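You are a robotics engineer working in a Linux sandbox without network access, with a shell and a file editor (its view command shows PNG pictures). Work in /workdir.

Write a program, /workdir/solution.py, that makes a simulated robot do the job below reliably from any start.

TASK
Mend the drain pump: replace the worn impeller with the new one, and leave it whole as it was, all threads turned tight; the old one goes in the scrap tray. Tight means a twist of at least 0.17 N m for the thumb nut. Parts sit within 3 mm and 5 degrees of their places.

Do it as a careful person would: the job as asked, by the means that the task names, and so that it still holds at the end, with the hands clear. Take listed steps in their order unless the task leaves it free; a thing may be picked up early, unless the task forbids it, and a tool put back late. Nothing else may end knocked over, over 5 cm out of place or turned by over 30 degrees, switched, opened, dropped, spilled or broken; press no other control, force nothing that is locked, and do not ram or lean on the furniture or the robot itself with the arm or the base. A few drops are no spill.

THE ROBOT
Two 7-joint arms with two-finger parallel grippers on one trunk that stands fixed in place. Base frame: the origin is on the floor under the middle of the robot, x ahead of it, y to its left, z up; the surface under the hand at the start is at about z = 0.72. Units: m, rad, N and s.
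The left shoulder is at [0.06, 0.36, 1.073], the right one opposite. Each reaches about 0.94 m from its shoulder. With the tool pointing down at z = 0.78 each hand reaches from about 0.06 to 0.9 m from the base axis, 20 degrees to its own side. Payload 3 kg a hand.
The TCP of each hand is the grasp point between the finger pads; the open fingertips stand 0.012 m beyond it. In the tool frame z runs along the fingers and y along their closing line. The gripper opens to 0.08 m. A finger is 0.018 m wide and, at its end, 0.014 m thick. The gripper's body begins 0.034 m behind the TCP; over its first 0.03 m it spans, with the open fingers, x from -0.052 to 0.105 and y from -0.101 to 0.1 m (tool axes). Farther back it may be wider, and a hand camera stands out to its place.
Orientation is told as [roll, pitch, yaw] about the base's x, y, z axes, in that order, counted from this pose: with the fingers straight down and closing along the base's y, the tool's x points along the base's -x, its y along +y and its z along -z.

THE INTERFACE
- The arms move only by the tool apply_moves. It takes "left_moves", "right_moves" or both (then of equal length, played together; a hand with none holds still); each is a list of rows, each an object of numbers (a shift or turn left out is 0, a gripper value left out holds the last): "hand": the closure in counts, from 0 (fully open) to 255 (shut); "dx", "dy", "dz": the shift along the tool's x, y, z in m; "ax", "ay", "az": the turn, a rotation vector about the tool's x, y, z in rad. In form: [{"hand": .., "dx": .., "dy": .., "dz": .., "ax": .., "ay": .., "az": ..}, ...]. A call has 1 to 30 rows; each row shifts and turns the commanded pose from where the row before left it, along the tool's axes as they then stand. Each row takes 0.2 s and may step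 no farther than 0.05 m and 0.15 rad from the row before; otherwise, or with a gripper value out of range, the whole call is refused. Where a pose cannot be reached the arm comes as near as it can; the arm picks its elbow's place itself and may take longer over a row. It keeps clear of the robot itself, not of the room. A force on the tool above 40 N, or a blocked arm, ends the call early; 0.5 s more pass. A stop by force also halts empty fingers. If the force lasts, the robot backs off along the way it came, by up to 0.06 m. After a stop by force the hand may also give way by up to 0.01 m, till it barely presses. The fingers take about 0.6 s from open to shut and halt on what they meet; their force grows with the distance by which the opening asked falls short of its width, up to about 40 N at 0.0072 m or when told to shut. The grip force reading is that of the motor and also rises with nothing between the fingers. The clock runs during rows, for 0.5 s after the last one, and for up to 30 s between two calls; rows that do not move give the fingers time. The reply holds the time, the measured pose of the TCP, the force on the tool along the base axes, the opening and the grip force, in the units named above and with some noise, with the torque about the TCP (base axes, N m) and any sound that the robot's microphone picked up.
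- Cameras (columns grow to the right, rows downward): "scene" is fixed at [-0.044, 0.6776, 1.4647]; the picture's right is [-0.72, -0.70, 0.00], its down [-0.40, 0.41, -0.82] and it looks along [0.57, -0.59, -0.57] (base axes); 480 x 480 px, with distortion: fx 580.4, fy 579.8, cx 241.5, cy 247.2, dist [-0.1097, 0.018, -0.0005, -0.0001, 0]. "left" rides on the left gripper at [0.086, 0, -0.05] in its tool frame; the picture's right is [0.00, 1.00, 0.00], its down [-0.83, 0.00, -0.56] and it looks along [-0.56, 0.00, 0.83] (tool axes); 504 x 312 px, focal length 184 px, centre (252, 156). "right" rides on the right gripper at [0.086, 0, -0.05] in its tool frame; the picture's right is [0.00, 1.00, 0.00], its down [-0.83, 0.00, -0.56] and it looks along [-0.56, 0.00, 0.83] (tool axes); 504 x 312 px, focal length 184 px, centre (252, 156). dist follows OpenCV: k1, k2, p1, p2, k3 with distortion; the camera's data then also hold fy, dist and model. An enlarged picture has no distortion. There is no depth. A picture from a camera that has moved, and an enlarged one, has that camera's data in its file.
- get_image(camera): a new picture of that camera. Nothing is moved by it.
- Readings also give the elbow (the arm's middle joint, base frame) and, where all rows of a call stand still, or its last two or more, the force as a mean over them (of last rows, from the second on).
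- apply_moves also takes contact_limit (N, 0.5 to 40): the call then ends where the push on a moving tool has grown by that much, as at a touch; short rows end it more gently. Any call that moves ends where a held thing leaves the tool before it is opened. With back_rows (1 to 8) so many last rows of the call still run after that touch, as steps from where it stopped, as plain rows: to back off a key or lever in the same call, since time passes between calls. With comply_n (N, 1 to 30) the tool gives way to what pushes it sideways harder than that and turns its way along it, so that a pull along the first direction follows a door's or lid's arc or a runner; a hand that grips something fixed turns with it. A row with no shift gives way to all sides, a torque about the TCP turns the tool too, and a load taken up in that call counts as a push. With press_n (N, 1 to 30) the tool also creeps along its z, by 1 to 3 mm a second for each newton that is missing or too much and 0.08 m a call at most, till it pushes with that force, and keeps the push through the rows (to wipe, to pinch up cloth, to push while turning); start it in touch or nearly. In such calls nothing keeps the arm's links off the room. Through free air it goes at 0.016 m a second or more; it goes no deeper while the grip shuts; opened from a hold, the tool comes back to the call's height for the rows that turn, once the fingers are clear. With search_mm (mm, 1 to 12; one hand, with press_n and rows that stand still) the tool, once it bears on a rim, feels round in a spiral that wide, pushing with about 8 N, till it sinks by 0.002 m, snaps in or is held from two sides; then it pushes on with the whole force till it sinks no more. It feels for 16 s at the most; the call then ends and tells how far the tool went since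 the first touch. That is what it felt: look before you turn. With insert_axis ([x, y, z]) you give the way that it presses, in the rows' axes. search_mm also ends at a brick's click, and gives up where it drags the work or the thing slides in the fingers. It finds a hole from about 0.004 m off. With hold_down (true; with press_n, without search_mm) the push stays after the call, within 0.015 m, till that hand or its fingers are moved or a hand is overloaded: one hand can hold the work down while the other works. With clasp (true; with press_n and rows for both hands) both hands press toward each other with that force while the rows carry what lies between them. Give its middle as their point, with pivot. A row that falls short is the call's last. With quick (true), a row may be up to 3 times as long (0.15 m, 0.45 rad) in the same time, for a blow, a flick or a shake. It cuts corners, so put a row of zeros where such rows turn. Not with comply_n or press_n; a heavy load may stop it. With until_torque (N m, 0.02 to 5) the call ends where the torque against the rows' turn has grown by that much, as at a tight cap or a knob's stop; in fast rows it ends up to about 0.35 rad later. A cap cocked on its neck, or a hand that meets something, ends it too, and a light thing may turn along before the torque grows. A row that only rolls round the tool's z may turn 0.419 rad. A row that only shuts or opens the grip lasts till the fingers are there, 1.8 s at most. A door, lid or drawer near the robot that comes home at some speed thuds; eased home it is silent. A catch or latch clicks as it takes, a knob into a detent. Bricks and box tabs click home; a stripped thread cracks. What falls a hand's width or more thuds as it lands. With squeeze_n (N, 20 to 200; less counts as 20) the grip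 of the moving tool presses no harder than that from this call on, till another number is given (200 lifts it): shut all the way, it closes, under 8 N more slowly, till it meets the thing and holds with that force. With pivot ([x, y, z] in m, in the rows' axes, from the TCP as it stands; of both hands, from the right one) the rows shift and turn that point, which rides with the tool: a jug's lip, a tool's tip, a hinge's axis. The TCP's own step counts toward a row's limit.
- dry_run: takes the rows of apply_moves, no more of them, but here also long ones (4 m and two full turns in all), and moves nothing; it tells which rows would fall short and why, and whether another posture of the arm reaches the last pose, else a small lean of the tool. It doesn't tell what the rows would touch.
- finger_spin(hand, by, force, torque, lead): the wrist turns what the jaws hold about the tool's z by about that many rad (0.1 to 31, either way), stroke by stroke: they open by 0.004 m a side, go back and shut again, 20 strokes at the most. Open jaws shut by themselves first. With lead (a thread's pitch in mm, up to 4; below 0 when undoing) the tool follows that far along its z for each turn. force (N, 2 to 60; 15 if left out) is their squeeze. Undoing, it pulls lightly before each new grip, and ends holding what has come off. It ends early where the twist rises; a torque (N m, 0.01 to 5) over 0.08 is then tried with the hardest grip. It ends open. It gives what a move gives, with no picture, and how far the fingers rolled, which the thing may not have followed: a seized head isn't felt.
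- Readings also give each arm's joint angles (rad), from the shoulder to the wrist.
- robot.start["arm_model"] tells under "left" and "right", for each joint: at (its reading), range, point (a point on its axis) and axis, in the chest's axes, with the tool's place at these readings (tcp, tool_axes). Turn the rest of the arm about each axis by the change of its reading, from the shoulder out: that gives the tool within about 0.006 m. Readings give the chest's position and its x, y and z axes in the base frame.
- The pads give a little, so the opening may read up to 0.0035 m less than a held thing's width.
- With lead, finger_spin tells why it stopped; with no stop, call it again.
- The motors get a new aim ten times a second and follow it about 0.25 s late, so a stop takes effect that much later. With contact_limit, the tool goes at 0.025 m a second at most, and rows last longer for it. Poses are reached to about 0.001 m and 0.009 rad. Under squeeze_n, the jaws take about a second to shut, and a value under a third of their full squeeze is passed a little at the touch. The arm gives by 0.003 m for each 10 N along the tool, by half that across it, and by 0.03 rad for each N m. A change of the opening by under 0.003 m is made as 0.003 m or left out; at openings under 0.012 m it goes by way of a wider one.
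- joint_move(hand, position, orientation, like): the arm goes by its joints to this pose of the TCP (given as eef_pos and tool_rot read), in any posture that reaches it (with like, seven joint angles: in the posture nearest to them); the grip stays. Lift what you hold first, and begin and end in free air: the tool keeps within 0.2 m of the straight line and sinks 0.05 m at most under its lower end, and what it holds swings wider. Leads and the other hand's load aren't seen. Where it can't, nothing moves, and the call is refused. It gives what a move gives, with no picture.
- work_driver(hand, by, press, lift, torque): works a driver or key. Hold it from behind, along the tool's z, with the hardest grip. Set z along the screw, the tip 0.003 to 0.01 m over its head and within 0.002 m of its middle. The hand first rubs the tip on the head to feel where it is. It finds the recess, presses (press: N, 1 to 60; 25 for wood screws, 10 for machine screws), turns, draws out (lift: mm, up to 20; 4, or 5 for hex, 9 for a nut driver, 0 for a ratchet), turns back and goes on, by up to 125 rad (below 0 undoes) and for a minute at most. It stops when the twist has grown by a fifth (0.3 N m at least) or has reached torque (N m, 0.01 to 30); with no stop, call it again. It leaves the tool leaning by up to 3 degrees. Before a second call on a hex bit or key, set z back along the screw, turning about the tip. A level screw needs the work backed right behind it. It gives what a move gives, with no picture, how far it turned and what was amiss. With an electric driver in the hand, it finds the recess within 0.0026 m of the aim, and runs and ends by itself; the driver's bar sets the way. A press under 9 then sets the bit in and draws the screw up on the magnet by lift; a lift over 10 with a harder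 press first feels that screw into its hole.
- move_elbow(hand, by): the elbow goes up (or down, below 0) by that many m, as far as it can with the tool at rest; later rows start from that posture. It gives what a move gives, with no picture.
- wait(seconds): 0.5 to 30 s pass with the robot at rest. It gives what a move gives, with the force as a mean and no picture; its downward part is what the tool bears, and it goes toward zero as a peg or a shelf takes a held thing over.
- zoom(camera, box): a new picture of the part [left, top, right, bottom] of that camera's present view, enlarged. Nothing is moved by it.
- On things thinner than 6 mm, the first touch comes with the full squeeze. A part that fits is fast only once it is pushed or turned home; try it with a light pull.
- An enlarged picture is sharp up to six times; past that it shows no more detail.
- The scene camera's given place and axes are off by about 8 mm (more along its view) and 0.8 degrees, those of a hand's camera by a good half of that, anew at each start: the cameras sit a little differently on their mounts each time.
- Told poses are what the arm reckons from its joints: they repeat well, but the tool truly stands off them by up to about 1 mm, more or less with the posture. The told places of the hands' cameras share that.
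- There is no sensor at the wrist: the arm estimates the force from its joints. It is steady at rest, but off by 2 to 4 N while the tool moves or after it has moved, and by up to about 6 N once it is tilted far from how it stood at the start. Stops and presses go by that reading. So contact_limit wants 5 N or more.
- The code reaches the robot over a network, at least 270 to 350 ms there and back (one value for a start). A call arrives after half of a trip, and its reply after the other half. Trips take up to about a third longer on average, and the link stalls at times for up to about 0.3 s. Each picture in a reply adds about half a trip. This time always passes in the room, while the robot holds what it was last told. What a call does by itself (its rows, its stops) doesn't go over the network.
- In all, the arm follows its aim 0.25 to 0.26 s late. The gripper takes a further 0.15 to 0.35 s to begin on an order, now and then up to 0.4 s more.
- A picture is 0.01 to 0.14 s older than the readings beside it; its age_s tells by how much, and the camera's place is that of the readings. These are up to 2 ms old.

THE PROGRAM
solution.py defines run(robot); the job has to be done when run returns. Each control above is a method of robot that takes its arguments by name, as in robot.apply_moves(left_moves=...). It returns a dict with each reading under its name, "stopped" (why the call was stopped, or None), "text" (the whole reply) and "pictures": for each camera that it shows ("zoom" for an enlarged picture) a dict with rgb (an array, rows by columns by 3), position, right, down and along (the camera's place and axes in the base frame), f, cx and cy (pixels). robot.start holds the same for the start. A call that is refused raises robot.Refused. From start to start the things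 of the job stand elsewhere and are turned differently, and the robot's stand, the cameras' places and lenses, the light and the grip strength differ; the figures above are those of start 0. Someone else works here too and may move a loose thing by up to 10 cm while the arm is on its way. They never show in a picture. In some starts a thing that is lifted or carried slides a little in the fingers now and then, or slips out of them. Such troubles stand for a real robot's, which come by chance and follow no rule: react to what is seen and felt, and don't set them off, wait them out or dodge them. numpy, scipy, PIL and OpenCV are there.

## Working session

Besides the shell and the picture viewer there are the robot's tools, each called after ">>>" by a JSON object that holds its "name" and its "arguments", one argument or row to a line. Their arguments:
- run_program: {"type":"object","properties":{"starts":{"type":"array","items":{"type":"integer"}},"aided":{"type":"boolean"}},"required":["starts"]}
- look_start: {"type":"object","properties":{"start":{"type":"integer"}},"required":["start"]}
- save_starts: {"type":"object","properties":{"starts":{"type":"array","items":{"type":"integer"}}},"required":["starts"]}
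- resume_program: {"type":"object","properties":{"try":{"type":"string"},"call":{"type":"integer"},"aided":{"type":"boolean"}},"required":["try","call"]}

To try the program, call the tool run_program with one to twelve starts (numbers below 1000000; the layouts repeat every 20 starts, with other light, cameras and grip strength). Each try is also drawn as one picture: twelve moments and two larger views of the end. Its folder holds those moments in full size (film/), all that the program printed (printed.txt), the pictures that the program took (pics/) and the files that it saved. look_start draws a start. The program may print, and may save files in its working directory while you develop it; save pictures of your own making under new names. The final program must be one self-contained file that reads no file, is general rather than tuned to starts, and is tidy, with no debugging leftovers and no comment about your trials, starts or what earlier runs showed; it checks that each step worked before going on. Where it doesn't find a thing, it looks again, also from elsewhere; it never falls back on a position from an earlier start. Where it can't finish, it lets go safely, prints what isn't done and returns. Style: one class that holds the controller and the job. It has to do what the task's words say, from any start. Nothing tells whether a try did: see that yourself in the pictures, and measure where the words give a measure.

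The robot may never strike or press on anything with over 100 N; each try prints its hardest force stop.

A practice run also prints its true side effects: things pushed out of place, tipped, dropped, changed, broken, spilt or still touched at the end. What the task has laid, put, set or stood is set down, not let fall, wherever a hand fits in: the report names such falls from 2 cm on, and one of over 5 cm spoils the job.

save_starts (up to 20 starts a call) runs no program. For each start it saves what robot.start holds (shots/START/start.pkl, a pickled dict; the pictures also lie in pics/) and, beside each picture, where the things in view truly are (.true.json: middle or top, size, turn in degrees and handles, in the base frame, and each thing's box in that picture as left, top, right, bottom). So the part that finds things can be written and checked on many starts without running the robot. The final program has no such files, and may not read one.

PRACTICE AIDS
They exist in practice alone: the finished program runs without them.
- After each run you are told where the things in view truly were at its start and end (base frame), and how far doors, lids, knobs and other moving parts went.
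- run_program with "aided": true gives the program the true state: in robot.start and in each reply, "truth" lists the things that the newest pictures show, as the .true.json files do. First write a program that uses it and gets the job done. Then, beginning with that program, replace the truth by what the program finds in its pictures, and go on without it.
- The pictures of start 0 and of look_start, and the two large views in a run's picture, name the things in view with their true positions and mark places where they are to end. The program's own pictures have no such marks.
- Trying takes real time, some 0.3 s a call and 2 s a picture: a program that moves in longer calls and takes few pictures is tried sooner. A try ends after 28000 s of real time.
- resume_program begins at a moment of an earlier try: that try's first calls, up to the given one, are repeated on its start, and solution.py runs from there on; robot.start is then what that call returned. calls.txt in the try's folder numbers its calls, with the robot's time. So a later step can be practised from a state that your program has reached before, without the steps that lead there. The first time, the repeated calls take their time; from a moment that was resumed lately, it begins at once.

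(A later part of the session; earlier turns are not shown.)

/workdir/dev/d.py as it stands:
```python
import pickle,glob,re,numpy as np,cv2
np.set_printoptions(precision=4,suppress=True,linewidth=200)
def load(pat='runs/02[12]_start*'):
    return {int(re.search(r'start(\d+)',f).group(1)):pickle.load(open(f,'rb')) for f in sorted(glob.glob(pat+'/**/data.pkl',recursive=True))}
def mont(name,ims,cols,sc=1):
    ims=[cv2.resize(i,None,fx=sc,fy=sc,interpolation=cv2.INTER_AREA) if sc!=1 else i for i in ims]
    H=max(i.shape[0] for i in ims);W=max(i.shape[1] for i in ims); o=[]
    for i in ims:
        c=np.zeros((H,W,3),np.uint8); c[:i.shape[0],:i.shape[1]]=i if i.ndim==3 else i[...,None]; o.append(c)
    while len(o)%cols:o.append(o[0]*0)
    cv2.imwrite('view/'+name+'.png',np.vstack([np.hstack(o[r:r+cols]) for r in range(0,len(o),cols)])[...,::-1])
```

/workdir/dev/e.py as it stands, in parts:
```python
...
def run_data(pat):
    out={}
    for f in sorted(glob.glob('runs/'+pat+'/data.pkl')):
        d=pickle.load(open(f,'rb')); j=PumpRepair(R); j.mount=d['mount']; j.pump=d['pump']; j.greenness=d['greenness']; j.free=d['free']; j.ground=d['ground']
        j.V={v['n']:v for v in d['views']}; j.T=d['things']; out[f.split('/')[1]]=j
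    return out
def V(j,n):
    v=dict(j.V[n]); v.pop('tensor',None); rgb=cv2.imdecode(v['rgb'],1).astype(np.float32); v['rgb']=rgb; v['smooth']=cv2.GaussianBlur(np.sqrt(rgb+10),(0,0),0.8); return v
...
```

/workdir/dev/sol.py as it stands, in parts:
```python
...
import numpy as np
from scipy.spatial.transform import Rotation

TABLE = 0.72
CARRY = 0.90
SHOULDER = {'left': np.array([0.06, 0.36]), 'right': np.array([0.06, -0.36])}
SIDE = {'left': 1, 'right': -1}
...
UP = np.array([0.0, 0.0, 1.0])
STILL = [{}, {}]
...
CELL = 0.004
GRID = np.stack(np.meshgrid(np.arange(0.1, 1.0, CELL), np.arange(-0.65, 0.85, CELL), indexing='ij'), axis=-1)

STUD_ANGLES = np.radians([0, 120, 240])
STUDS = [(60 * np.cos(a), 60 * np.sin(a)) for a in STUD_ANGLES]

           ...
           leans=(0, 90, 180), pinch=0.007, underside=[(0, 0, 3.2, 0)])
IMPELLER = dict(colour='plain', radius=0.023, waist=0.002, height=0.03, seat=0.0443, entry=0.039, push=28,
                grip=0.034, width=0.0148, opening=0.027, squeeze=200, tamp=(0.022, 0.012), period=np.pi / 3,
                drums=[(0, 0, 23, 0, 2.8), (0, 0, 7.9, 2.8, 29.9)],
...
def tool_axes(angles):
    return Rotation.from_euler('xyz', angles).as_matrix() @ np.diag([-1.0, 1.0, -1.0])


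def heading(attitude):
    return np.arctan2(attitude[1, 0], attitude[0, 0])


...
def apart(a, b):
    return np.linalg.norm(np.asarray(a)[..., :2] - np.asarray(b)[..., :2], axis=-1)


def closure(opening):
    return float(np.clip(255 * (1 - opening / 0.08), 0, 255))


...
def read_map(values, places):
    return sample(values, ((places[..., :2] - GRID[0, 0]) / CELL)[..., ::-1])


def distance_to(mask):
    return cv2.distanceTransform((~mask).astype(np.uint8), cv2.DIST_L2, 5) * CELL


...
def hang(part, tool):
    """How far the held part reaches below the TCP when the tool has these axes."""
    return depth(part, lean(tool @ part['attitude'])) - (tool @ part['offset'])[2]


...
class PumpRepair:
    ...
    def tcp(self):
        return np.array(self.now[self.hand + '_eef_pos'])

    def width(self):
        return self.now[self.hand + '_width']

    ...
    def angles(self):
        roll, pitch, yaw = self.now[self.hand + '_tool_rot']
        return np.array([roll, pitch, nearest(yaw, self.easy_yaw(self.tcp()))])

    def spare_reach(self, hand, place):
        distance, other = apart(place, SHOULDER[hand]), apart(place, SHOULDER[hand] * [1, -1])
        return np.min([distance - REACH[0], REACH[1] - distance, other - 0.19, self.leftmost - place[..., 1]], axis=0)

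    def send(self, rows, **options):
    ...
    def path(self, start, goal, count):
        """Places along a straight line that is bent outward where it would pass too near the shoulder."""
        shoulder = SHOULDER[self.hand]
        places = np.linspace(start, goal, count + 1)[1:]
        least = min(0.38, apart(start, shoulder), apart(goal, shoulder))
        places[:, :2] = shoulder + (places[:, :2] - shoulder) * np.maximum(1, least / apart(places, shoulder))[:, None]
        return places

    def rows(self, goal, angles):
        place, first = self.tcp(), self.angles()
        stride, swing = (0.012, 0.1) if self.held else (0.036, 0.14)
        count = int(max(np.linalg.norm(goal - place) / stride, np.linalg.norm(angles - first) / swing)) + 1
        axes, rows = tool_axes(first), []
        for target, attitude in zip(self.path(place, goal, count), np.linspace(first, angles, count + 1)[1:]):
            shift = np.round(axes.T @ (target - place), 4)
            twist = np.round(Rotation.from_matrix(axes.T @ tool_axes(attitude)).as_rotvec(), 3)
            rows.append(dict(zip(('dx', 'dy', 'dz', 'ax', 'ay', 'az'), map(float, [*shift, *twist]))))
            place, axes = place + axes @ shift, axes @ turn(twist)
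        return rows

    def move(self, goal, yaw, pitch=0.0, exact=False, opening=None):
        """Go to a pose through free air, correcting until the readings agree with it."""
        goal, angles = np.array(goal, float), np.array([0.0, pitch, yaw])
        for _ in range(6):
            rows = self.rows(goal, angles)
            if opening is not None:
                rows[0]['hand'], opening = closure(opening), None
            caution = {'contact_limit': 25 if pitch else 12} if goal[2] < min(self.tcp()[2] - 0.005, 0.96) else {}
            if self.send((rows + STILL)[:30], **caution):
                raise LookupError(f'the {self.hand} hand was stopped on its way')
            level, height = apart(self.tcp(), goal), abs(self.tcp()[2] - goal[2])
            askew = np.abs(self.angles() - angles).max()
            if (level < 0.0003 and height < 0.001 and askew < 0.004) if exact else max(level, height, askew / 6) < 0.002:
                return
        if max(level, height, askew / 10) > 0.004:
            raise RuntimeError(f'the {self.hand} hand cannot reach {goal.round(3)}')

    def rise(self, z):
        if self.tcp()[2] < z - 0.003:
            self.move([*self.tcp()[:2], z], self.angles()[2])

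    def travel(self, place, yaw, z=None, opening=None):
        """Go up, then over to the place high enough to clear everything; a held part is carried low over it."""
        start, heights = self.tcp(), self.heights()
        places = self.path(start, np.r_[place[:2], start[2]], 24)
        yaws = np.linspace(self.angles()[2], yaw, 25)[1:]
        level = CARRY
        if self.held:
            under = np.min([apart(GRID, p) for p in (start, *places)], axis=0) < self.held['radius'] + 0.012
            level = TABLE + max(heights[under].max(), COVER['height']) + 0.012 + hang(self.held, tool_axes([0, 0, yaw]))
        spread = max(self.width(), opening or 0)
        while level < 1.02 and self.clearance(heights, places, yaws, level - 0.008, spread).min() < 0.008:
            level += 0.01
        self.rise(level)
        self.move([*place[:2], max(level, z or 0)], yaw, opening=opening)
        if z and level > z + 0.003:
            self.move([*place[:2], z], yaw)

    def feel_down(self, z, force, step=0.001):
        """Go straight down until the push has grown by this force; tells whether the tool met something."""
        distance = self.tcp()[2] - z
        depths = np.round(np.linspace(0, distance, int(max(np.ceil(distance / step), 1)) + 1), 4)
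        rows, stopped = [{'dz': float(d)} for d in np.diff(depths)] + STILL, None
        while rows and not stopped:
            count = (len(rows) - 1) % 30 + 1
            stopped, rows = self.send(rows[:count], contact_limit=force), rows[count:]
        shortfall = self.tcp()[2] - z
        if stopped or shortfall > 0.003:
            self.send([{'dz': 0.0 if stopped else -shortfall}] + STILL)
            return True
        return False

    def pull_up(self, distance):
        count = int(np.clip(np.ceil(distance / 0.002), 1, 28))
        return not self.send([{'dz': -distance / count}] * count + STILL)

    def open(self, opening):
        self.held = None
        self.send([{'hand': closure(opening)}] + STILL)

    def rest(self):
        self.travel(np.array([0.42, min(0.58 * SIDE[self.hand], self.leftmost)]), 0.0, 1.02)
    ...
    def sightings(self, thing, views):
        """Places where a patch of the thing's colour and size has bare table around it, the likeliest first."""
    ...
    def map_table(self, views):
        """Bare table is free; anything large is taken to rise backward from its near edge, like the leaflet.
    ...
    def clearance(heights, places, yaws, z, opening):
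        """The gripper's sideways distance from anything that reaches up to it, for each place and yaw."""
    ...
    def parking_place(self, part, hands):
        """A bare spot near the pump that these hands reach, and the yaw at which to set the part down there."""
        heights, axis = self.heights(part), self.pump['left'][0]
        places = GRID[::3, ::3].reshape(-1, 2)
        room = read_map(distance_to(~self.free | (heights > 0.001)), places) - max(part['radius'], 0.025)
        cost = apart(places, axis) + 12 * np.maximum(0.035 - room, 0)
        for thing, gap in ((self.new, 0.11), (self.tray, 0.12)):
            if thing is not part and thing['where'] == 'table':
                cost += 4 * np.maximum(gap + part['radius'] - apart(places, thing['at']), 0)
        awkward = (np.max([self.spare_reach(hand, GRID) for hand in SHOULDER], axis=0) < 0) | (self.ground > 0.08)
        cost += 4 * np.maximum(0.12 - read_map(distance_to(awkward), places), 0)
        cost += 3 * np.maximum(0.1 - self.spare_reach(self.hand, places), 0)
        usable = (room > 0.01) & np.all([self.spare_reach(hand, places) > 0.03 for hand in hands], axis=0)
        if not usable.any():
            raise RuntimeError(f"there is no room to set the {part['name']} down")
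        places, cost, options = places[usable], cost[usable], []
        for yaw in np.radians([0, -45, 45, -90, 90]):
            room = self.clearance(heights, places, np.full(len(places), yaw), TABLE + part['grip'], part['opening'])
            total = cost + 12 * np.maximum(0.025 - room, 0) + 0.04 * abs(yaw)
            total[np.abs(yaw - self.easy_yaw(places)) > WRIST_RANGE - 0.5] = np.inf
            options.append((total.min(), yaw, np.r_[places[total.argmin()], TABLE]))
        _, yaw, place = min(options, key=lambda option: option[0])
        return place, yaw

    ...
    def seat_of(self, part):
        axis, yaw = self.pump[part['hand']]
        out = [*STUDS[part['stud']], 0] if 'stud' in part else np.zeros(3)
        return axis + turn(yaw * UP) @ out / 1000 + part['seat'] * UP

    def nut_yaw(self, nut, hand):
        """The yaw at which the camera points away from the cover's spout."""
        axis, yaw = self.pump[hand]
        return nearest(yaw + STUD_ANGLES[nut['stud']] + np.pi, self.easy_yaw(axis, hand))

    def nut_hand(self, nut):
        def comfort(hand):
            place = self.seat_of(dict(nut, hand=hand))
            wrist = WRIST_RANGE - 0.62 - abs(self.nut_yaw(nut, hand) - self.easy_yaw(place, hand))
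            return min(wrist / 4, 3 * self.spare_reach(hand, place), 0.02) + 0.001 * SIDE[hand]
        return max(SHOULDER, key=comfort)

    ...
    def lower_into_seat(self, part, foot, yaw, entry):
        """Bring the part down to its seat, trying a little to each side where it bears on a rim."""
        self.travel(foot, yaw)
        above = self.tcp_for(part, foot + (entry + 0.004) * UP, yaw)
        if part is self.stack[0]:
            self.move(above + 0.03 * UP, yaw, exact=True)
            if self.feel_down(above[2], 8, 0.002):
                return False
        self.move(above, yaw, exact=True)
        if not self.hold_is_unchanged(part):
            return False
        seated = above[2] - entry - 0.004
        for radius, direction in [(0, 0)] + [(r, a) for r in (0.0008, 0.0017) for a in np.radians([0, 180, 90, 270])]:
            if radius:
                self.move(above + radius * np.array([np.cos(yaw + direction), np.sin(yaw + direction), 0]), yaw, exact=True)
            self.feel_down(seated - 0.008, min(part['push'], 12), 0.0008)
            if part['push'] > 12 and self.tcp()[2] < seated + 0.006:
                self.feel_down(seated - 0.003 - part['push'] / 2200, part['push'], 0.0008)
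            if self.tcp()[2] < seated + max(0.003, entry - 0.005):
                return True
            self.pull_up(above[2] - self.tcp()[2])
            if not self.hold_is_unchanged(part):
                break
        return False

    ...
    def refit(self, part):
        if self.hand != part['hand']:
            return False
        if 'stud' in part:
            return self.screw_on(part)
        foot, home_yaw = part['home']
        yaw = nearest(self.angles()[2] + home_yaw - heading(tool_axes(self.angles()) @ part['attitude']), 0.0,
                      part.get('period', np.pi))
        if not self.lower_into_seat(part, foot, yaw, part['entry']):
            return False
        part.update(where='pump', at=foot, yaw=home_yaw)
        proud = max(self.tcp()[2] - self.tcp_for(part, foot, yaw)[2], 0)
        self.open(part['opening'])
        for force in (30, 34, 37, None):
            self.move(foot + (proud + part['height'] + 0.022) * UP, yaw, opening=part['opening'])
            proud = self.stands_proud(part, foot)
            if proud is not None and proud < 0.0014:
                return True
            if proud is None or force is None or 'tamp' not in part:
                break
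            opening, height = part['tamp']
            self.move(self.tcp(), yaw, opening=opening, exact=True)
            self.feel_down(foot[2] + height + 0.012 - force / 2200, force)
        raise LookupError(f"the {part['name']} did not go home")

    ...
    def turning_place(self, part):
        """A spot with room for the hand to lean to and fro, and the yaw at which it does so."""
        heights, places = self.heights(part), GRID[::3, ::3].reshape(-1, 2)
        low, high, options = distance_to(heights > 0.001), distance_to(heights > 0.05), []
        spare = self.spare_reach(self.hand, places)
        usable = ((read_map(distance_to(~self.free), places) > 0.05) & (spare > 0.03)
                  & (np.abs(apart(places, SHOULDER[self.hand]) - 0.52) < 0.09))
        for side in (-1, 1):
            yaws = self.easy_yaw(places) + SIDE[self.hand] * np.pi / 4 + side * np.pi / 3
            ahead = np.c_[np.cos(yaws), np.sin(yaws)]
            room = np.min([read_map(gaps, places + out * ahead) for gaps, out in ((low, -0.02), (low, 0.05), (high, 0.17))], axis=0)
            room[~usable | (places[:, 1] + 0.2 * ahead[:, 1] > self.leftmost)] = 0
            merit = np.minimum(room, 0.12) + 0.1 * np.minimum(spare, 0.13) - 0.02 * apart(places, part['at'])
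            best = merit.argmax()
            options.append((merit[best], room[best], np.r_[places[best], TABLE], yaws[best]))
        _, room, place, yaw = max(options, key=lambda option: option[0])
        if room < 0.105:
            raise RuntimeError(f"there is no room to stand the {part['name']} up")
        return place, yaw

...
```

```bash
cd /workdir; python3 - <<'EOF'
s=open('/workdir/dev/sol.py').read()
def rep(a,b,n=1):
    global s
    assert s.count(a)==n,(a,s.count(a)); s=s.replace(a,b)
rep("from scipy.spatial.transform import Rotation\n","from scipy.sparse import csgraph, csr_matrix\nfrom scipy.spatial import cKDTree\nfrom scipy.spatial.transform import Rotation\n")
rep("indexing='ij'), axis=-1)\n\nSTUD_ANGLES","indexing='ij'), axis=-1)\nSPOTS = GRID[::3, ::3].reshape(-1, 2)\n\nSTUD_ANGLES")
rep('''def closure(opening):''','''def spaced(points, step):
    """Points at even distances of at most step along the line through the given ones."""
    along = np.r_[0, np.cumsum(np.linalg.norm(np.diff(points, axis=0), axis=1))]
    stations = np.linspace(0, along[-1], int(along[-1] / step) + 2)
    return np.column_stack([np.interp(stations, along, column) for column in np.transpose(points)])


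def closure(opening):''')
old=s[s.index("    def rows(self"):s.index("            shift = np.round(axes.T")]
rep(old,'''    def rows(self, places, attitudes):
        """The rows that lead from the present pose through these places with these angles."""
        place, axes, rows = self.tcp(), tool_axes(self.angles()), []
        for target, attitude in zip(places, attitudes):
''')
rep('''        for _ in range(6):
            rows = self.rows(goal, angles)
''','''        stride, swing = (0.012, 0.1) if self.held else (0.036, 0.14)
        for _ in range(6):
            place, first = self.tcp(), self.angles()
            count = int(max(np.linalg.norm(goal - place) / stride, np.linalg.norm(angles - first) / swing)) + 1
            rows = self.rows(self.path(place, goal, count), np.linspace(first, angles, count + 1)[1:])
''')
old=s[s.index("    def travel(self"):s.index("    def feel_down(")]
rep(old,'''    def travel(self, place, yaw, z=None, opening=None):
        """Go up, then over to the place high enough to clear everything."""
        if self.held:
            return self.carry(place, yaw, z or 0.0)
        start, heights, level = self.tcp(), self.heights(), CARRY
        places = self.path(start, np.r_[place[:2], start[2]], 24)
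        yaws = np.linspace(self.angles()[2], yaw, 25)[1:]
        spread = max(self.width(), opening or 0)
        while level < 1.02 and self.clearance(heights, places, yaws, level - 0.008, spread).min() < 0.008:
            level += 0.01
        self.rise(level)
        self.move([*place[:2], max(level, z or 0)], yaw, opening=opening)
        if z and level > z + 0.003:
            self.move([*place[:2], z], yaw)

    def routes(self):
        """What it costs to carry the held part to each of SPOTS, and the spot before each on the cheapest way.

        Passing over or near other things costs more, so that a part that slips lands on bare table.
        """
        room = read_map(distance_to(~self.free | (self.heights() > 0.001)), SPOTS) - self.held['radius']
        stretch = np.maximum(1 - self.spare_reach(self.hand, SPOTS) / 0.04, 0)
        risk = 1 + 8 * np.clip(1 - room / 0.04, 0, 1) + 8 * stretch ** 2
        a, b = cKDTree(SPOTS).query_pairs(7 * CELL, output_type='ndarray').T
        graph = csr_matrix((apart(SPOTS[a], SPOTS[b]) * (risk[a] + risk[b]) / 2, (a, b)), shape=(len(SPOTS),) * 2)
        return csgraph.dijkstra(graph, False, apart(SPOTS, self.tcp()).argmin(), return_predecessors=True)

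    def low_way(self, place, yaw, z):
        """Places and yaws along the cheapest way, at which the held part and the gripper just clear what they pass."""
        before, spots = self.routes()[1], [apart(SPOTS, place).argmin()]
        while before[spots[-1]] >= 0:
            spots.append(before[spots[-1]])
        way, heights = spaced([self.tcp()[:2], *SPOTS[spots[-2:0:-1]], place[:2]], 0.005), self.heights()
        yaws = np.linspace(self.angles()[2], yaw, len(way))
        under = np.array([heights[apart(GRID, spot) < self.held['radius'] + 0.012].max(initial=0.024) for spot in way])
        levels = TABLE + under + 0.012 + hang(self.held, tool_axes([0, 0, yaw]))
        for level in np.arange(levels.min(), 1.02, 0.01):
            blocked = self.clearance(heights, way, yaws, level - 0.008, self.width()) < 0.012
            levels[blocked] = np.maximum(levels[blocked], level + 0.01)
        levels[[0, -1]] = np.maximum(levels[[0, -1]], [self.tcp()[2], z])
        ramps = levels - 2 * np.maximum(apart(way[:, None], way) - 0.005, 0)
        return np.c_[way, ramps.max(axis=1)], yaws

    def carry(self, place, yaw, z):
        places, yaws = self.low_way(place, yaw, z)
        poses = spaced(np.c_[np.vstack([self.tcp(), places]), np.r_[yaws[0], yaws] / 8], 0.012)[1:]
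        for first in range(0, len(poses), 28):
            some = poses[first:first + 28]
            if self.send(self.rows(some[:, :3], np.outer(8 * some[:, 3], UP)) + STILL):
                raise LookupError(f'the {self.hand} hand was stopped on its way')
        if apart(self.tcp(), place) > 0.002 or abs(self.angles()[2] - yaw) > 0.012:
            self.move(places[-1], yaw)

''')
rep('''        heights, axis = self.heights(part), self.pump['left'][0]
        places = GRID[::3, ::3].reshape(-1, 2)
''','''        heights, axis, places = self.heights(part), self.pump['left'][0], SPOTS
''')
rep("cost = apart(places, axis) + 12 *","cost = 0.7 * apart(places, axis) + 0.3 * self.routes()[0] + 12 *")
rep("heights, places = self.heights(part), GRID[::3, ::3].reshape(-1, 2)","heights, places = self.heights(part), SPOTS")
rep("self.tcp()[2] < seated + max(0.003, entry - 0.005)","self.tcp()[2] < seated + part.get('engaged', max(0.003, entry - 0.005))")
rep("seat=0.0443, entry=0.039, push=28,\n                grip=0.034,","seat=0.0443, entry=0.039, push=28,\n                engaged=0.037, grip=0.034,")
rep("0.012 - force / 2200, force)","0.012 - force / 2200, force, 0.0007)")
open('/workdir/dev/sol.py','w').write(s)
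EOF
cat > dev/t3.py <<'EOF'
from e import *
import sys,time
J=run_data(sys.argv[1]); ims=[]; seen=set()
for key,j in sorted(J.items(),key=lambda k:int(k[0].split('start')[1])):
    s=int(key.split('start')[1])
    if s in seen: continue
    seen.add(s); vs=[V(j,n) for n in sorted(j.V) if n<19 and j.V[n]['f']<200]; j.map_table(vs)
    for part in j.nuts+j.stack+[j.worn]:
        part['hand']=j.nut_hand(part) if 'stud' in part else 'left'; part.update(where='pump',at=j.seat_of(part))
    out=[]
    for th in (j.tray,j.new):
        pl=j.sightings(th,vs); out.append(len(pl)); th.update(where='table',at=pl[0])
    ways=[]; ex=[]
    def hold(p,yaw,up):
        j.hand=p['hand']; p['where']='hand'; j.held=p; p['offset']=np.array([0,0,p['grip']]); p['attitude']=np.diag([-1.,1,-1])
        j.now={j.hand+'_eef_pos':p['at']+(p['grip']+up)*UP,j.hand+'_tool_rot':[0,0,yaw],j.hand+'_width':p['width']}
    def way(p,pl,y):
        w,_=j.low_way(pl,y,0); ways.append((w,p['grip'])); ex.append(j.routes()[0][apart(SPOTS,pl).argmin()])
    t=time.time()
    for p in j.nuts+j.stack:
        hold(p,j.nut_yaw(p,p['hand']) if 'stud' in p else 0.,p['entry']+0.012)
        pl,y=j.parking_place(p,[j.hand]); way(p,pl,y); p.update(where='table',at=pl,last_yaw=y,yaw=y)
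    j.worn['hand']=max(SHOULDER,key=lambda h:min(4*j.spare_reach(h,j.pump[h][0]),j.spare_reach(h,j.tray['at']),0.12)+0.001*SIDE[h])
    H=j.heights()
    hold(j.worn,0,0.05); way(j.worn,j.tray['at'],0)
    j.new['hand']='left'
    if j.spare_reach('left',j.new['at'])>0: hold(j.new,0,0); way(j.new,j.pump['left'][0],0)
    print(s,''.join(n['hand'][0] for n in j.nuts),np.round(ex,1),'%.1fs'%(time.time()-t))
    un=np.max([j.spare_reach(h,GRID) for h in SHOULDER],0)<0; ul=j.spare_reach('left',GRID)<0
    im=np.dstack([np.clip(H/0.15,0,1)*200+(H>0)*55,j.free*110,un*140+ul*70]).astype(np.uint8)
    im=cv2.resize(im,None,fx=2,fy=2,interpolation=cv2.INTER_NEAREST)
    for w,g in ways:
        for a in w:
            c=((a[:2]-GRID[0,0])/CELL*2)[::-1]; h=a[2]-g-TABLE; cv2.circle(im,tuple(c.astype(int)),1,(255,255,255) if h<0.05 else (255,255,0) if h<0.09 else (0,255,255),-1)
    c=((j.pump['left'][0][:2]-GRID[0,0])/CELL*2).astype(int)
    im=np.ascontiguousarray(im[max(c[0]-120,0):c[0]+170,c[1]-190:c[1]+190][::-1,::-1]); cv2.putText(im,str(s),(3,14),0,0.5,(255,255,0),1); ims.append(im)
mont('a',ims,4)
EOF
cd dev; python3 t3.py '036_*'
```

```text
1 llr [0.6 0.9 0.7 1.8 1.1 1.1 1.1 2.2 1.3] 5.3s
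2 llr [0.6 0.8 0.5 1.9 1.3 1.4 1.3 1.8 1.1] 5.0s
3 llr [0.6 0.6 0.5 1.4 1.  1.4 1.2 1.8 2.7] 5.1s
4 llr [0.6 0.6 0.6 2.3 1.2 1.1 0.9 1.6 1.2] 4.9s
6 llr [0.6 0.5 0.5 2.1 1.  1.1 1.1 2.1 0.8] 5.0s
7 llr [0.7 0.5 0.5 1.4 1.  1.7 1.4 2.6 1.2] 5.4s
8 llr [0.6 0.7 0.5 2.1 1.  2.  0.9 2.6 1.5] 4.9s
9 llr [0.5 0.6 1.  1.4 1.1 1.2 1.1 2.  1.3] 5.1s
10 llr [0.5 0.7 0.7 2.3 1.  1.1 1.  2.1 1. ] 5.1s
11 rlr [0.7 0.6 0.9 2.4 1.3 1.8 1.5 1.7 1.5] 5.3s
14 llr [0.6 0.6 0.8 1.5 1.  1.5 1.  2.2 1.1] 5.4s
15 llr [0.8 0.5 0.4 1.5 1.  1.3 1.  1.5 1.3] 5.1s
```

View /workdir/view/a.png

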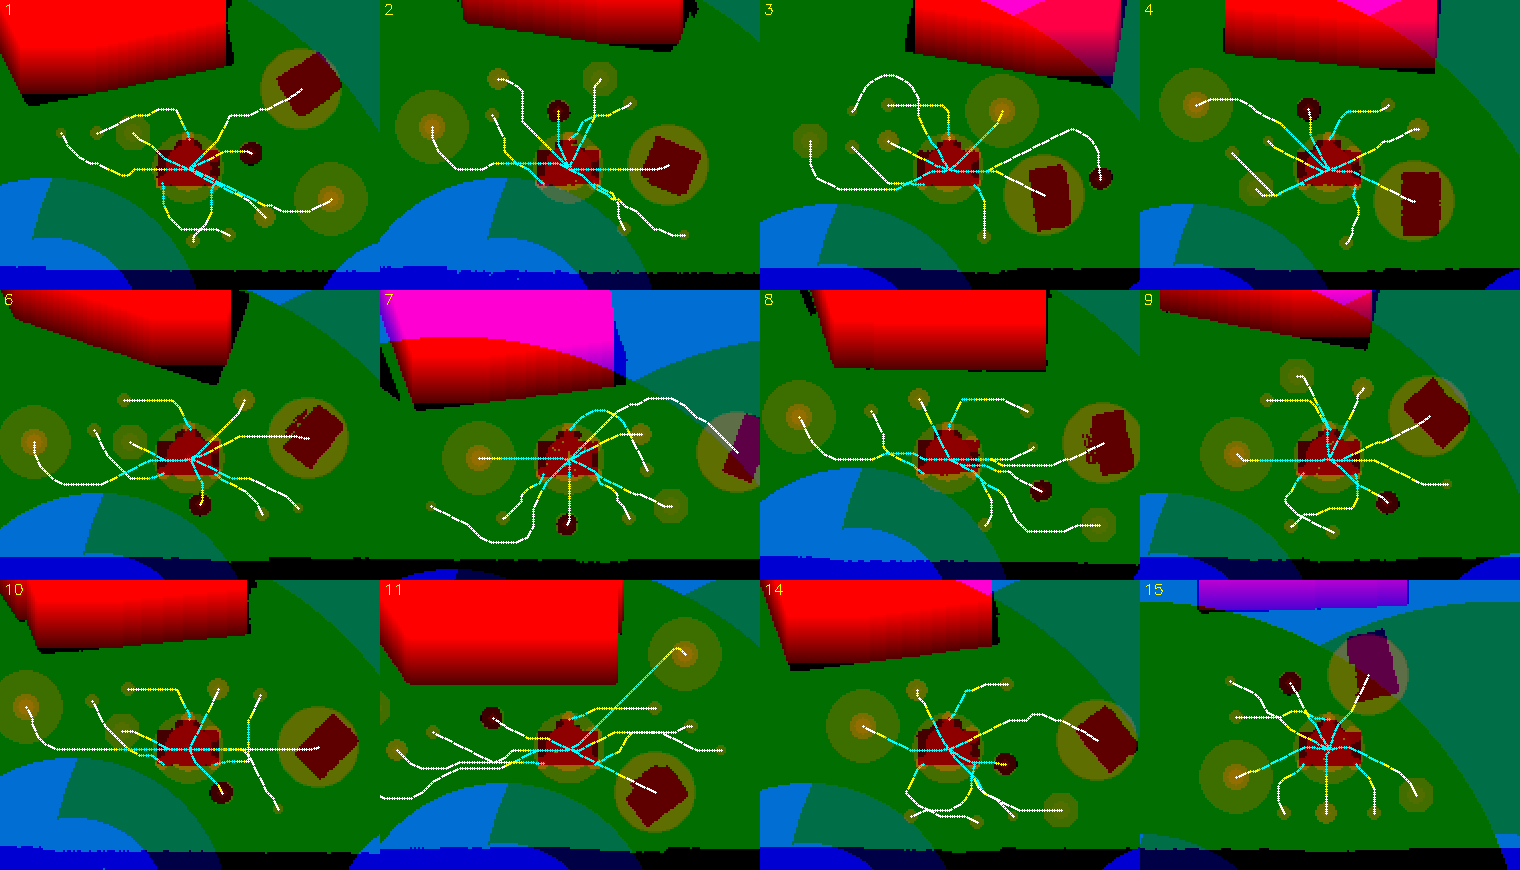

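```bash
cd /workdir; python3 - <<'EOF'
s=open('/workdir/dev/sol.py').read()
def rep(a,b,n=1):
    global s
    assert s.count(a)==n,(a,s.count(a)); s=s.replace(a,b)
rep('''        under = np.array([heights[apart(GRID, spot) < self.held['radius'] + 0.012].max(initial=0.024) for spot in way])
        levels = TABLE + under + 0.012 + hang(self.held, tool_axes([0, 0, yaw]))
''','''        disc = cv2.getStructuringElement(cv2.MORPH_ELLIPSE, [2 * int(self.held['radius'] / CELL) + 9] * 2)
        under = np.maximum(read_map(cv2.dilate(heights, disc), way), 0.024)
        levels = TABLE + under + 0.012 + hang(self.held, tool_axes([0, 0, yaw]))
''')
open('/workdir/dev/sol.py','w').write(s)
EOF
cd dev; python3 t3.py '036_start1*'; cp sol.py sol_v8.py; cd ..; cat dev/sol.py dev/tail.py > solution.py
```

```text
1 llr [0.6 0.9 0.7 1.8 1.1 1.1 1.1 2.2 1.3] 4.3s
10 llr [0.5 0.7 0.7 2.3 1.  1.1 1.  2.1 1. ] 4.5s
11 rlr [0.7 0.6 0.9 2.4 1.3 1.8 1.5 1.7 1.5] 4.4s
14 llr [0.6 0.6 0.8 1.5 1.  1.5 1.  2.2 1.1] 4.6s
15 llr [0.8 0.5 0.4 1.5 1.  1.3 1.  1.5 1.3] 4.6s
```

>>> {"name": "run_program", "arguments": {
  "starts": [20,21,22,23,24,25,26,27,28,29,30,31],
  "aided": true
}}

```text
start 20: the program ran to its end; ended at 2247 s after 741 calls; force stops 1, the hardest at 44 N; side effects: none; picture: runs/039_start20/film.png
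truly, at the start (base frame, m): new impeller middle [0.424, -0.059, 0.735], turned -13.0 degrees; yellow strainer middle [0.39, 0.13, 0.809], turned -90.0 degrees; grey pump cover middle [0.405, 0.13, 0.822], turned -90.0 degrees; thumb nut middle [0.45, 0.13, 0.801], turned -90.0 degrees; thumb nut middle [0.36, 0.182, 0.801], turned -90.0 degrees; thumb nut middle [0.36, 0.078, 0.801], turned -90.0 degrees; scrap tray top [0.289, -0.008, 0.724], turned -2.0 degrees; pump leaflet middle [0.597, 0.064, 0.853], turned -88.0 degrees; scrap tray middle [0.289, -0.008, 0.735], turned -2.0 degrees
truly, at the end (base frame, m): yellow strainer middle [0.39, 0.13, 0.809], turned -90.0 degrees; grey pump cover middle [0.406, 0.13, 0.822], turned -90.0 degrees; thumb nut middle [0.45, 0.13, 0.801], turned 156.0 degrees; thumb nut middle [0.36, 0.182, 0.801], turned -62.0 degrees; thumb nut middle [0.36, 0.078, 0.801], turned -111.0 degrees; worn impeller middle [0.287, -0.01, 0.739], turned -106.0 degrees; scrap tray top [0.289, -0.008, 0.724], turned -2.0 degrees
The pump is mended.

start 21: the program ran to its end; ended at 2263 s after 727 calls; force stops 1, the hardest at 43 N; side effects: none; picture: runs/039_start21/film.png
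truly, at the start (base frame, m): new impeller middle [0.419, -0.045, 0.735], turned -81.0 degrees; yellow strainer middle [0.39, 0.08, 0.809], turned -90.0 degrees; grey pump cover middle [0.405, 0.08, 0.822], turned -90.0 degrees; thumb nut middle [0.45, 0.08, 0.801], turned -90.0 degrees; thumb nut middle [0.36, 0.132, 0.801], turned -90.0 degrees; thumb nut middle [0.36, 0.028, 0.801], turned -90.0 degrees; scrap tray top [0.551, -0.145, 0.724], turned -57.0 degrees; pump leaflet middle [0.646, 0.212, 0.853], turned -78.0 degrees; scrap tray middle [0.551, -0.145, 0.735], turned -57.0 degrees
truly, at the end (base frame, m): yellow strainer middle [0.39, 0.08, 0.809], turned -90.0 degrees; grey pump cover middle [0.406, 0.08, 0.822], turned -90.0 degrees; thumb nut middle [0.45, 0.08, 0.801], turned -143.0 degrees; thumb nut middle [0.36, 0.132, 0.801], turned -46.0 degrees; thumb nut middle [0.36, 0.028, 0.801], turned -82.0 degrees; worn impeller middle [0.55, -0.142, 0.739], turned -106.0 degrees; scrap tray top [0.551, -0.145, 0.724], turned -57.0 degrees
Trying again: the left hand was stopped on its way.
The pump is mended.

start 22: the program ran to its end; ended at 2183 s after 802 calls; force stops 4, the hardest at 76 N; side effects: none; picture: runs/039_start22/film.png
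truly, at the start (base frame, m): new impeller middle [0.501, 0.249, 0.735], turned 116.0 degrees; grey pump cover middle [0.405, 0.23, 0.822], turned -90.0 degrees; thumb nut middle [0.45, 0.23, 0.801], turned -90.0 degrees; thumb nut middle [0.36, 0.282, 0.801], turned -90.0 degrees; thumb nut middle [0.36, 0.178, 0.801], turned -90.0 degrees; scrap tray top [0.395, 0.031, 0.724], turned -113.0 degrees; pump leaflet middle [0.74, 0.216, 0.853], turned -98.0 degrees; scrap tray middle [0.395, 0.031, 0.735], turned -113.0 degrees
truly, at the end (base frame, m): wear plate middle [0.391, 0.23, 0.789], turned -90.0 degrees; grey pump cover middle [0.406, 0.23, 0.822], turned -90.0 degrees; thumb nut middle [0.45, 0.23, 0.801], turned -111.0 degrees; thumb nut middle [0.36, 0.282, 0.804], turned 169.0 degrees; thumb nut middle [0.267, 0.119, 0.729], turned 12.0 degrees; worn impeller middle [0.397, 0.031, 0.739], turned -74.0 degrees; scrap tray top [0.395, 0.031, 0.724], turned -113.0 degrees
Trying again: the thumb nut 2 slipped out of the fingers.
Trying again: the thumb nut 2 slipped out of the fingers.
Trying again: the thumb nut 2 slipped out of the fingers.
Trying again: the thumb nut 2 slipped out of the fingers.
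Trying again: the thumb nut 2 slipped out of the fingers.
Trying again: the thumb nut 2 slipped out of the fingers.
Trying again: the thumb nut 2 slipped out of the fingers.
Trying again: the thumb nut 2 slipped out of the fingers.
Stopped: a step failed again and again. Not done: refit thumb nut 2; refit thumb nut 3; tighten thumb nut 3; tighten thumb nut 2; tighten thumb nut 1.

start 23: the program ran to its end; ended at 2383 s after 790 calls; force stops 1, the hardest at 41 N; side effects: none; picture: runs/039_start23/film.png
truly, at the start (base frame, m): new impeller middle [0.422, -0.173, 0.735], turned 66.0 degrees; grey pump cover middle [0.455, 0.13, 0.822], turned -90.0 degrees; thumb nut middle [0.5, 0.13, 0.801], turned -90.0 degrees; thumb nut middle [0.41, 0.182, 0.801], turned -90.0 degrees; thumb nut middle [0.41, 0.078, 0.801], turned -90.0 degrees; scrap tray top [0.389, -0.061, 0.724], turned 9.0 degrees; scrap tray middle [0.389, -0.061, 0.735], turned 9.0 degrees; pump leaflet middle [0.73, -0.004, 0.853], turned -100.0 degrees
truly, at the end (base frame, m): grey pump cover middle [0.456, 0.13, 0.822], turned -90.0 degrees; thumb nut middle [0.5, 0.13, 0.801], turned 80.0 degrees; thumb nut middle [0.41, 0.182, 0.801], turned -56.0 degrees; thumb nut middle [0.41, 0.078, 0.801], turned -39.0 degrees; worn impeller middle [0.388, -0.062, 0.739], turned -74.0 degrees; scrap tray top [0.389, -0.061, 0.724], turned 9.0 degrees
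The pump is mended.

start 24: the program ran to its end; ended at 2174 s after 734 calls; force stops 1, the hardest at 42 N; side effects: none; picture: runs/039_start24/film.png
truly, at the start (base frame, m): new impeller middle [0.557, 0.119, 0.735], turned -37.0 degrees; yellow strainer middle [0.44, 0.08, 0.809], turned -90.0 degrees; grey pump cover middle [0.455, 0.08, 0.822], turned -90.0 degrees; thumb nut middle [0.5, 0.08, 0.801], turned -90.0 degrees; thumb nut middle [0.41, 0.132, 0.801], turned -90.0 degrees; thumb nut middle [0.41, 0.028, 0.801], turned -90.0 degrees; scrap tray top [0.377, -0.092, 0.724], turned 0.0 degrees; pump leaflet middle [0.742, 0.07, 0.853], turned -96.0 degrees; scrap tray middle [0.377, -0.092, 0.735], turned 0.0 degrees
truly, at the end (base frame, m): yellow strainer middle [0.44, 0.08, 0.809], turned -90.0 degrees; grey pump cover middle [0.456, 0.08, 0.822], turned -90.0 degrees; thumb nut middle [0.5, 0.08, 0.801], turned -101.0 degrees; thumb nut middle [0.41, 0.132, 0.801], turned -15.0 degrees; thumb nut middle [0.41, 0.028, 0.801], turned -22.0 degrees; worn impeller middle [0.375, -0.093, 0.739], turned -74.0 degrees; scrap tray top [0.377, -0.092, 0.724], turned 0.0 degrees
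The pump is mended.

start 25: the program ran to its end; ended at 2279 s after 740 calls; force stops 1, the hardest at 42 N; side effects: none; picture: runs/039_start25/film.png
truly, at the start (base frame, m): new impeller middle [0.466, 0.063, 0.735], turned -14.0 degrees; yellow strainer middle [0.39, 0.13, 0.809], turned -90.0 degrees; grey pump cover middle [0.405, 0.13, 0.822], turned -90.0 degrees; thumb nut middle [0.45, 0.13, 0.801], turned -90.0 degrees; thumb nut middle [0.36, 0.182, 0.801], turned -90.0 degrees; thumb nut middle [0.36, 0.078, 0.801], turned -90.0 degrees; scrap tray top [0.448, -0.083, 0.724], turned -72.0 degrees; pump leaflet middle [0.763, 0.063, 0.853], turned -91.0 degrees; scrap tray middle [0.448, -0.083, 0.735], turned -72.0 degrees
truly, at the end (base frame, m): yellow strainer middle [0.39, 0.13, 0.809], turned -89.0 degrees; grey pump cover middle [0.406, 0.13, 0.822], turned -90.0 degrees; thumb nut middle [0.45, 0.13, 0.801], turned -107.0 degrees; thumb nut middle [0.36, 0.182, 0.801], turned 18.0 degrees; thumb nut middle [0.36, 0.078, 0.801], turned -36.0 degrees; worn impeller middle [0.448, -0.081, 0.739], turned -105.0 degrees; scrap tray top [0.448, -0.083, 0.724], turned -72.0 degrees
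The pump is mended.

start 26: the program ran to its end; ended at 2144 s after 718 calls; force stops 1, the hardest at 42 N; side effects: none; picture: runs/039_start26/film.png
truly, at the start (base frame, m): new impeller middle [0.346, 0.157, 0.735], turned 34.0 degrees; yellow strainer middle [0.44, 0.18, 0.809], turned -90.0 degrees; grey pump cover middle [0.455, 0.18, 0.822], turned -90.0 degrees; thumb nut middle [0.5, 0.18, 0.801], turned -90.0 degrees; thumb nut middle [0.41, 0.232, 0.801], turned -90.0 degrees; thumb nut middle [0.41, 0.128, 0.801], turned -90.0 degrees; scrap tray top [0.478, -0.057, 0.724], turned 142.0 degrees; pump leaflet middle [0.736, 0.293, 0.853], turned -108.0 degrees; scrap tray middle [0.478, -0.057, 0.735], turned 142.0 degrees
truly, at the end (base frame, m): yellow strainer middle [0.44, 0.18, 0.809], turned -90.0 degrees; grey pump cover middle [0.456, 0.181, 0.822], turned -90.0 degrees; thumb nut middle [0.5, 0.18, 0.801], turned -104.0 degrees; thumb nut middle [0.41, 0.232, 0.801], turned -3.0 degrees; thumb nut middle [0.41, 0.128, 0.801], turned -30.0 degrees; worn impeller middle [0.48, -0.058, 0.739], turned -105.0 degrees; scrap tray top [0.478, -0.057, 0.724], turned 142.0 degrees
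The pump is mended.

start 27: the program ran to its end; ended at 2276 s after 693 calls; force stops 0; side effects: none; picture: runs/039_start27/film.png
truly, at the start (base frame, m): new impeller middle [0.459, 0.133, 0.735], turned -31.0 degrees; yellow strainer middle [0.59, 0.13, 0.809], turned -90.0 degrees; grey pump cover middle [0.605, 0.13, 0.822], turned -90.0 degrees; thumb nut middle [0.65, 0.13, 0.801], turned -90.0 degrees; thumb nut middle [0.56, 0.182, 0.801], turned -90.0 degrees; thumb nut middle [0.56, 0.078, 0.801], turned -90.0 degrees; scrap tray top [0.603, -0.206, 0.724], turned -22.0 degrees; pump leaflet middle [0.803, 0.238, 0.853], turned -83.0 degrees; scrap tray middle [0.603, -0.206, 0.735], turned -22.0 degrees
truly, at the end (base frame, m): yellow strainer middle [0.59, 0.13, 0.809], turned -90.0 degrees; grey pump cover middle [0.606, 0.131, 0.822], turned -90.0 degrees; thumb nut middle [0.65, 0.13, 0.801], turned -122.0 degrees; thumb nut middle [0.56, 0.182, 0.801], turned -31.0 degrees; thumb nut middle [0.56, 0.078, 0.801], turned -28.0 degrees; worn impeller middle [0.606, -0.205, 0.739], turned -108.0 degrees; scrap tray top [0.603, -0.206, 0.724], turned -22.0 degrees
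The pump is mended.

start 28: the program ran to its end; ended at 1595 s after 635 calls; force stops 2, the hardest at 52 N; side effects: pump nut0 is still touched; picture: runs/039_start28/film.png
truly, at the start (base frame, m): new impeller middle [0.325, -0.006, 0.735], turned -73.0 degrees; yellow strainer middle [0.39, 0.18, 0.809], turned -90.0 degrees; grey pump cover middle [0.405, 0.18, 0.822], turned -90.0 degrees; thumb nut middle [0.45, 0.18, 0.801], turned -90.0 degrees; thumb nut middle [0.36, 0.232, 0.801], turned -90.0 degrees; thumb nut middle [0.36, 0.128, 0.801], turned -90.0 degrees; scrap tray top [0.422, -0.13, 0.724], turned -167.0 degrees; pump leaflet middle [0.655, 0.194, 0.853], turned -91.0 degrees; scrap tray middle [0.422, -0.13, 0.735], turned -167.0 degrees
truly, at the end (base frame, m): grey pump cover middle [0.406, 0.18, 0.822], turned -90.0 degrees; thumb nut middle [0.246, -0.034, 0.768], turned -121.0 degrees; thumb nut middle [0.485, 0.333, 0.729], turned 134.0 degrees; thumb nut middle [0.257, 0.105, 0.729], turned 13.0 degrees; worn impeller middle [0.42, -0.13, 0.739], turned -107.0 degrees; scrap tray top [0.422, -0.13, 0.724], turned -167.0 degrees; scrap tray middle [0.422, -0.13, 0.735], turned -167.0 degrees
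Trying again: the thumb nut 2 slipped out of the fingers.
Trying again: the thumb nut 2 slipped out of the fingers.
Trying again: the cover slipped out of the fingers.
Trying again: the thumb nut 1 slipped out of the fingers.
Stopped: row 1 steps farther than a row can; nothing moved. Not done: refit thumb nut 1; refit thumb nut 2; refit thumb nut 3; tighten thumb nut 3; tighten thumb nut 2; tighten thumb nut 1.
The hand could not be cleared: row 1 steps farther than a row can; nothing moved.

start 29: the program ran to its end; ended at 2302 s after 756 calls; force stops 1, the hardest at 40 N; side effects: none; picture: runs/039_start29/film.png
truly, at the start (base frame, m): new impeller middle [0.352, -0.087, 0.735], turned -52.0 degrees; yellow strainer middle [0.44, 0.03, 0.809], turned -90.0 degrees; grey pump cover middle [0.455, 0.03, 0.822], turned -90.0 degrees; thumb nut middle [0.5, 0.03, 0.801], turned -90.0 degrees; thumb nut middle [0.41, 0.082, 0.801], turned -90.0 degrees; thumb nut middle [0.41, -0.022, 0.801], turned -90.0 degrees; scrap tray top [0.525, -0.17, 0.724], turned 45.0 degrees; pump leaflet middle [0.785, 0.142, 0.853], turned -101.0 degrees; scrap tray middle [0.525, -0.17, 0.735], turned 45.0 degrees
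truly, at the end (base frame, m): yellow strainer middle [0.439, 0.03, 0.809], turned -90.0 degrees; grey pump cover middle [0.456, 0.03, 0.822], turned -90.0 degrees; thumb nut middle [0.5, 0.03, 0.801], turned -140.0 degrees; thumb nut middle [0.41, 0.082, 0.801], turned 5.0 degrees; thumb nut middle [0.41, -0.022, 0.801], turned -32.0 degrees; worn impeller middle [0.525, -0.17, 0.739], turned -107.0 degrees; scrap tray top [0.525, -0.17, 0.724], turned 45.0 degrees
The pump is mended.

start 30: the program ran to its end; ended at 2283 s after 778 calls; force stops 1, the hardest at 43 N; side effects: none; picture: runs/039_start30/film.png
truly, at the start (base frame, m): new impeller middle [0.301, 0.065, 0.735], turned 147.0 degrees; yellow strainer middle [0.39, 0.13, 0.809], turned -90.0 degrees; grey pump cover middle [0.405, 0.13, 0.822], turned -90.0 degrees; thumb nut middle [0.45, 0.13, 0.801], turned -90.0 degrees; thumb nut middle [0.36, 0.182, 0.801], turned -90.0 degrees; thumb nut middle [0.36, 0.078, 0.801], turned -90.0 degrees; scrap tray top [0.394, -0.13, 0.724], turned -44.0 degrees; pump leaflet middle [0.69, 0.224, 0.853], turned -84.0 degrees; scrap tray middle [0.394, -0.13, 0.735], turned -44.0 degrees
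truly, at the end (base frame, m): yellow strainer middle [0.39, 0.13, 0.809], turned -90.0 degrees; grey pump cover middle [0.406, 0.13, 0.822], turned -90.0 degrees; thumb nut middle [0.45, 0.13, 0.801], turned -111.0 degrees; thumb nut middle [0.36, 0.182, 0.801], turned -3.0 degrees; thumb nut middle [0.36, 0.078, 0.801], turned -10.0 degrees; worn impeller middle [0.397, -0.13, 0.739], turned -74.0 degrees; scrap tray top [0.394, -0.13, 0.724], turned -44.0 degrees
The pump is mended.

start 31: the program ran to its end; ended at 2338 s after 756 calls; force stops 1, the hardest at 42 N; side effects: none; picture: runs/039_start31/film.png
truly, at the start (base frame, m): new impeller middle [0.499, 0.382, 0.735], turned 57.0 degrees; yellow strainer middle [0.44, 0.23, 0.809], turned -90.0 degrees; grey pump cover middle [0.455, 0.23, 0.822], turned -90.0 degrees; thumb nut middle [0.5, 0.23, 0.801], turned -90.0 degrees; thumb nut middle [0.41, 0.282, 0.801], turned -90.0 degrees; thumb nut middle [0.41, 0.178, 0.801], turned -90.0 degrees; scrap tray top [0.352, 0.057, 0.724], turned 127.0 degrees; scrap tray middle [0.352, 0.057, 0.735], turned 127.0 degrees; pump leaflet middle [0.659, 0.339, 0.853], turned -90.0 degrees
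truly, at the end (base frame, m): yellow strainer middle [0.44, 0.23, 0.809], turned -90.0 degrees; grey pump cover middle [0.456, 0.23, 0.822], turned -90.0 degrees; thumb nut middle [0.5, 0.23, 0.801], turned -112.0 degrees; thumb nut middle [0.41, 0.282, 0.801], turned 1.0 degrees; thumb nut middle [0.41, 0.178, 0.801], turned -19.0 degrees; worn impeller middle [0.354, 0.059, 0.739], turned -106.0 degrees; scrap tray top [0.352, 0.057, 0.724], turned 127.0 degrees; pump leaflet middle [0.659, 0.339, 0.853], turned -90.0 degrees
The pump is mended.
```

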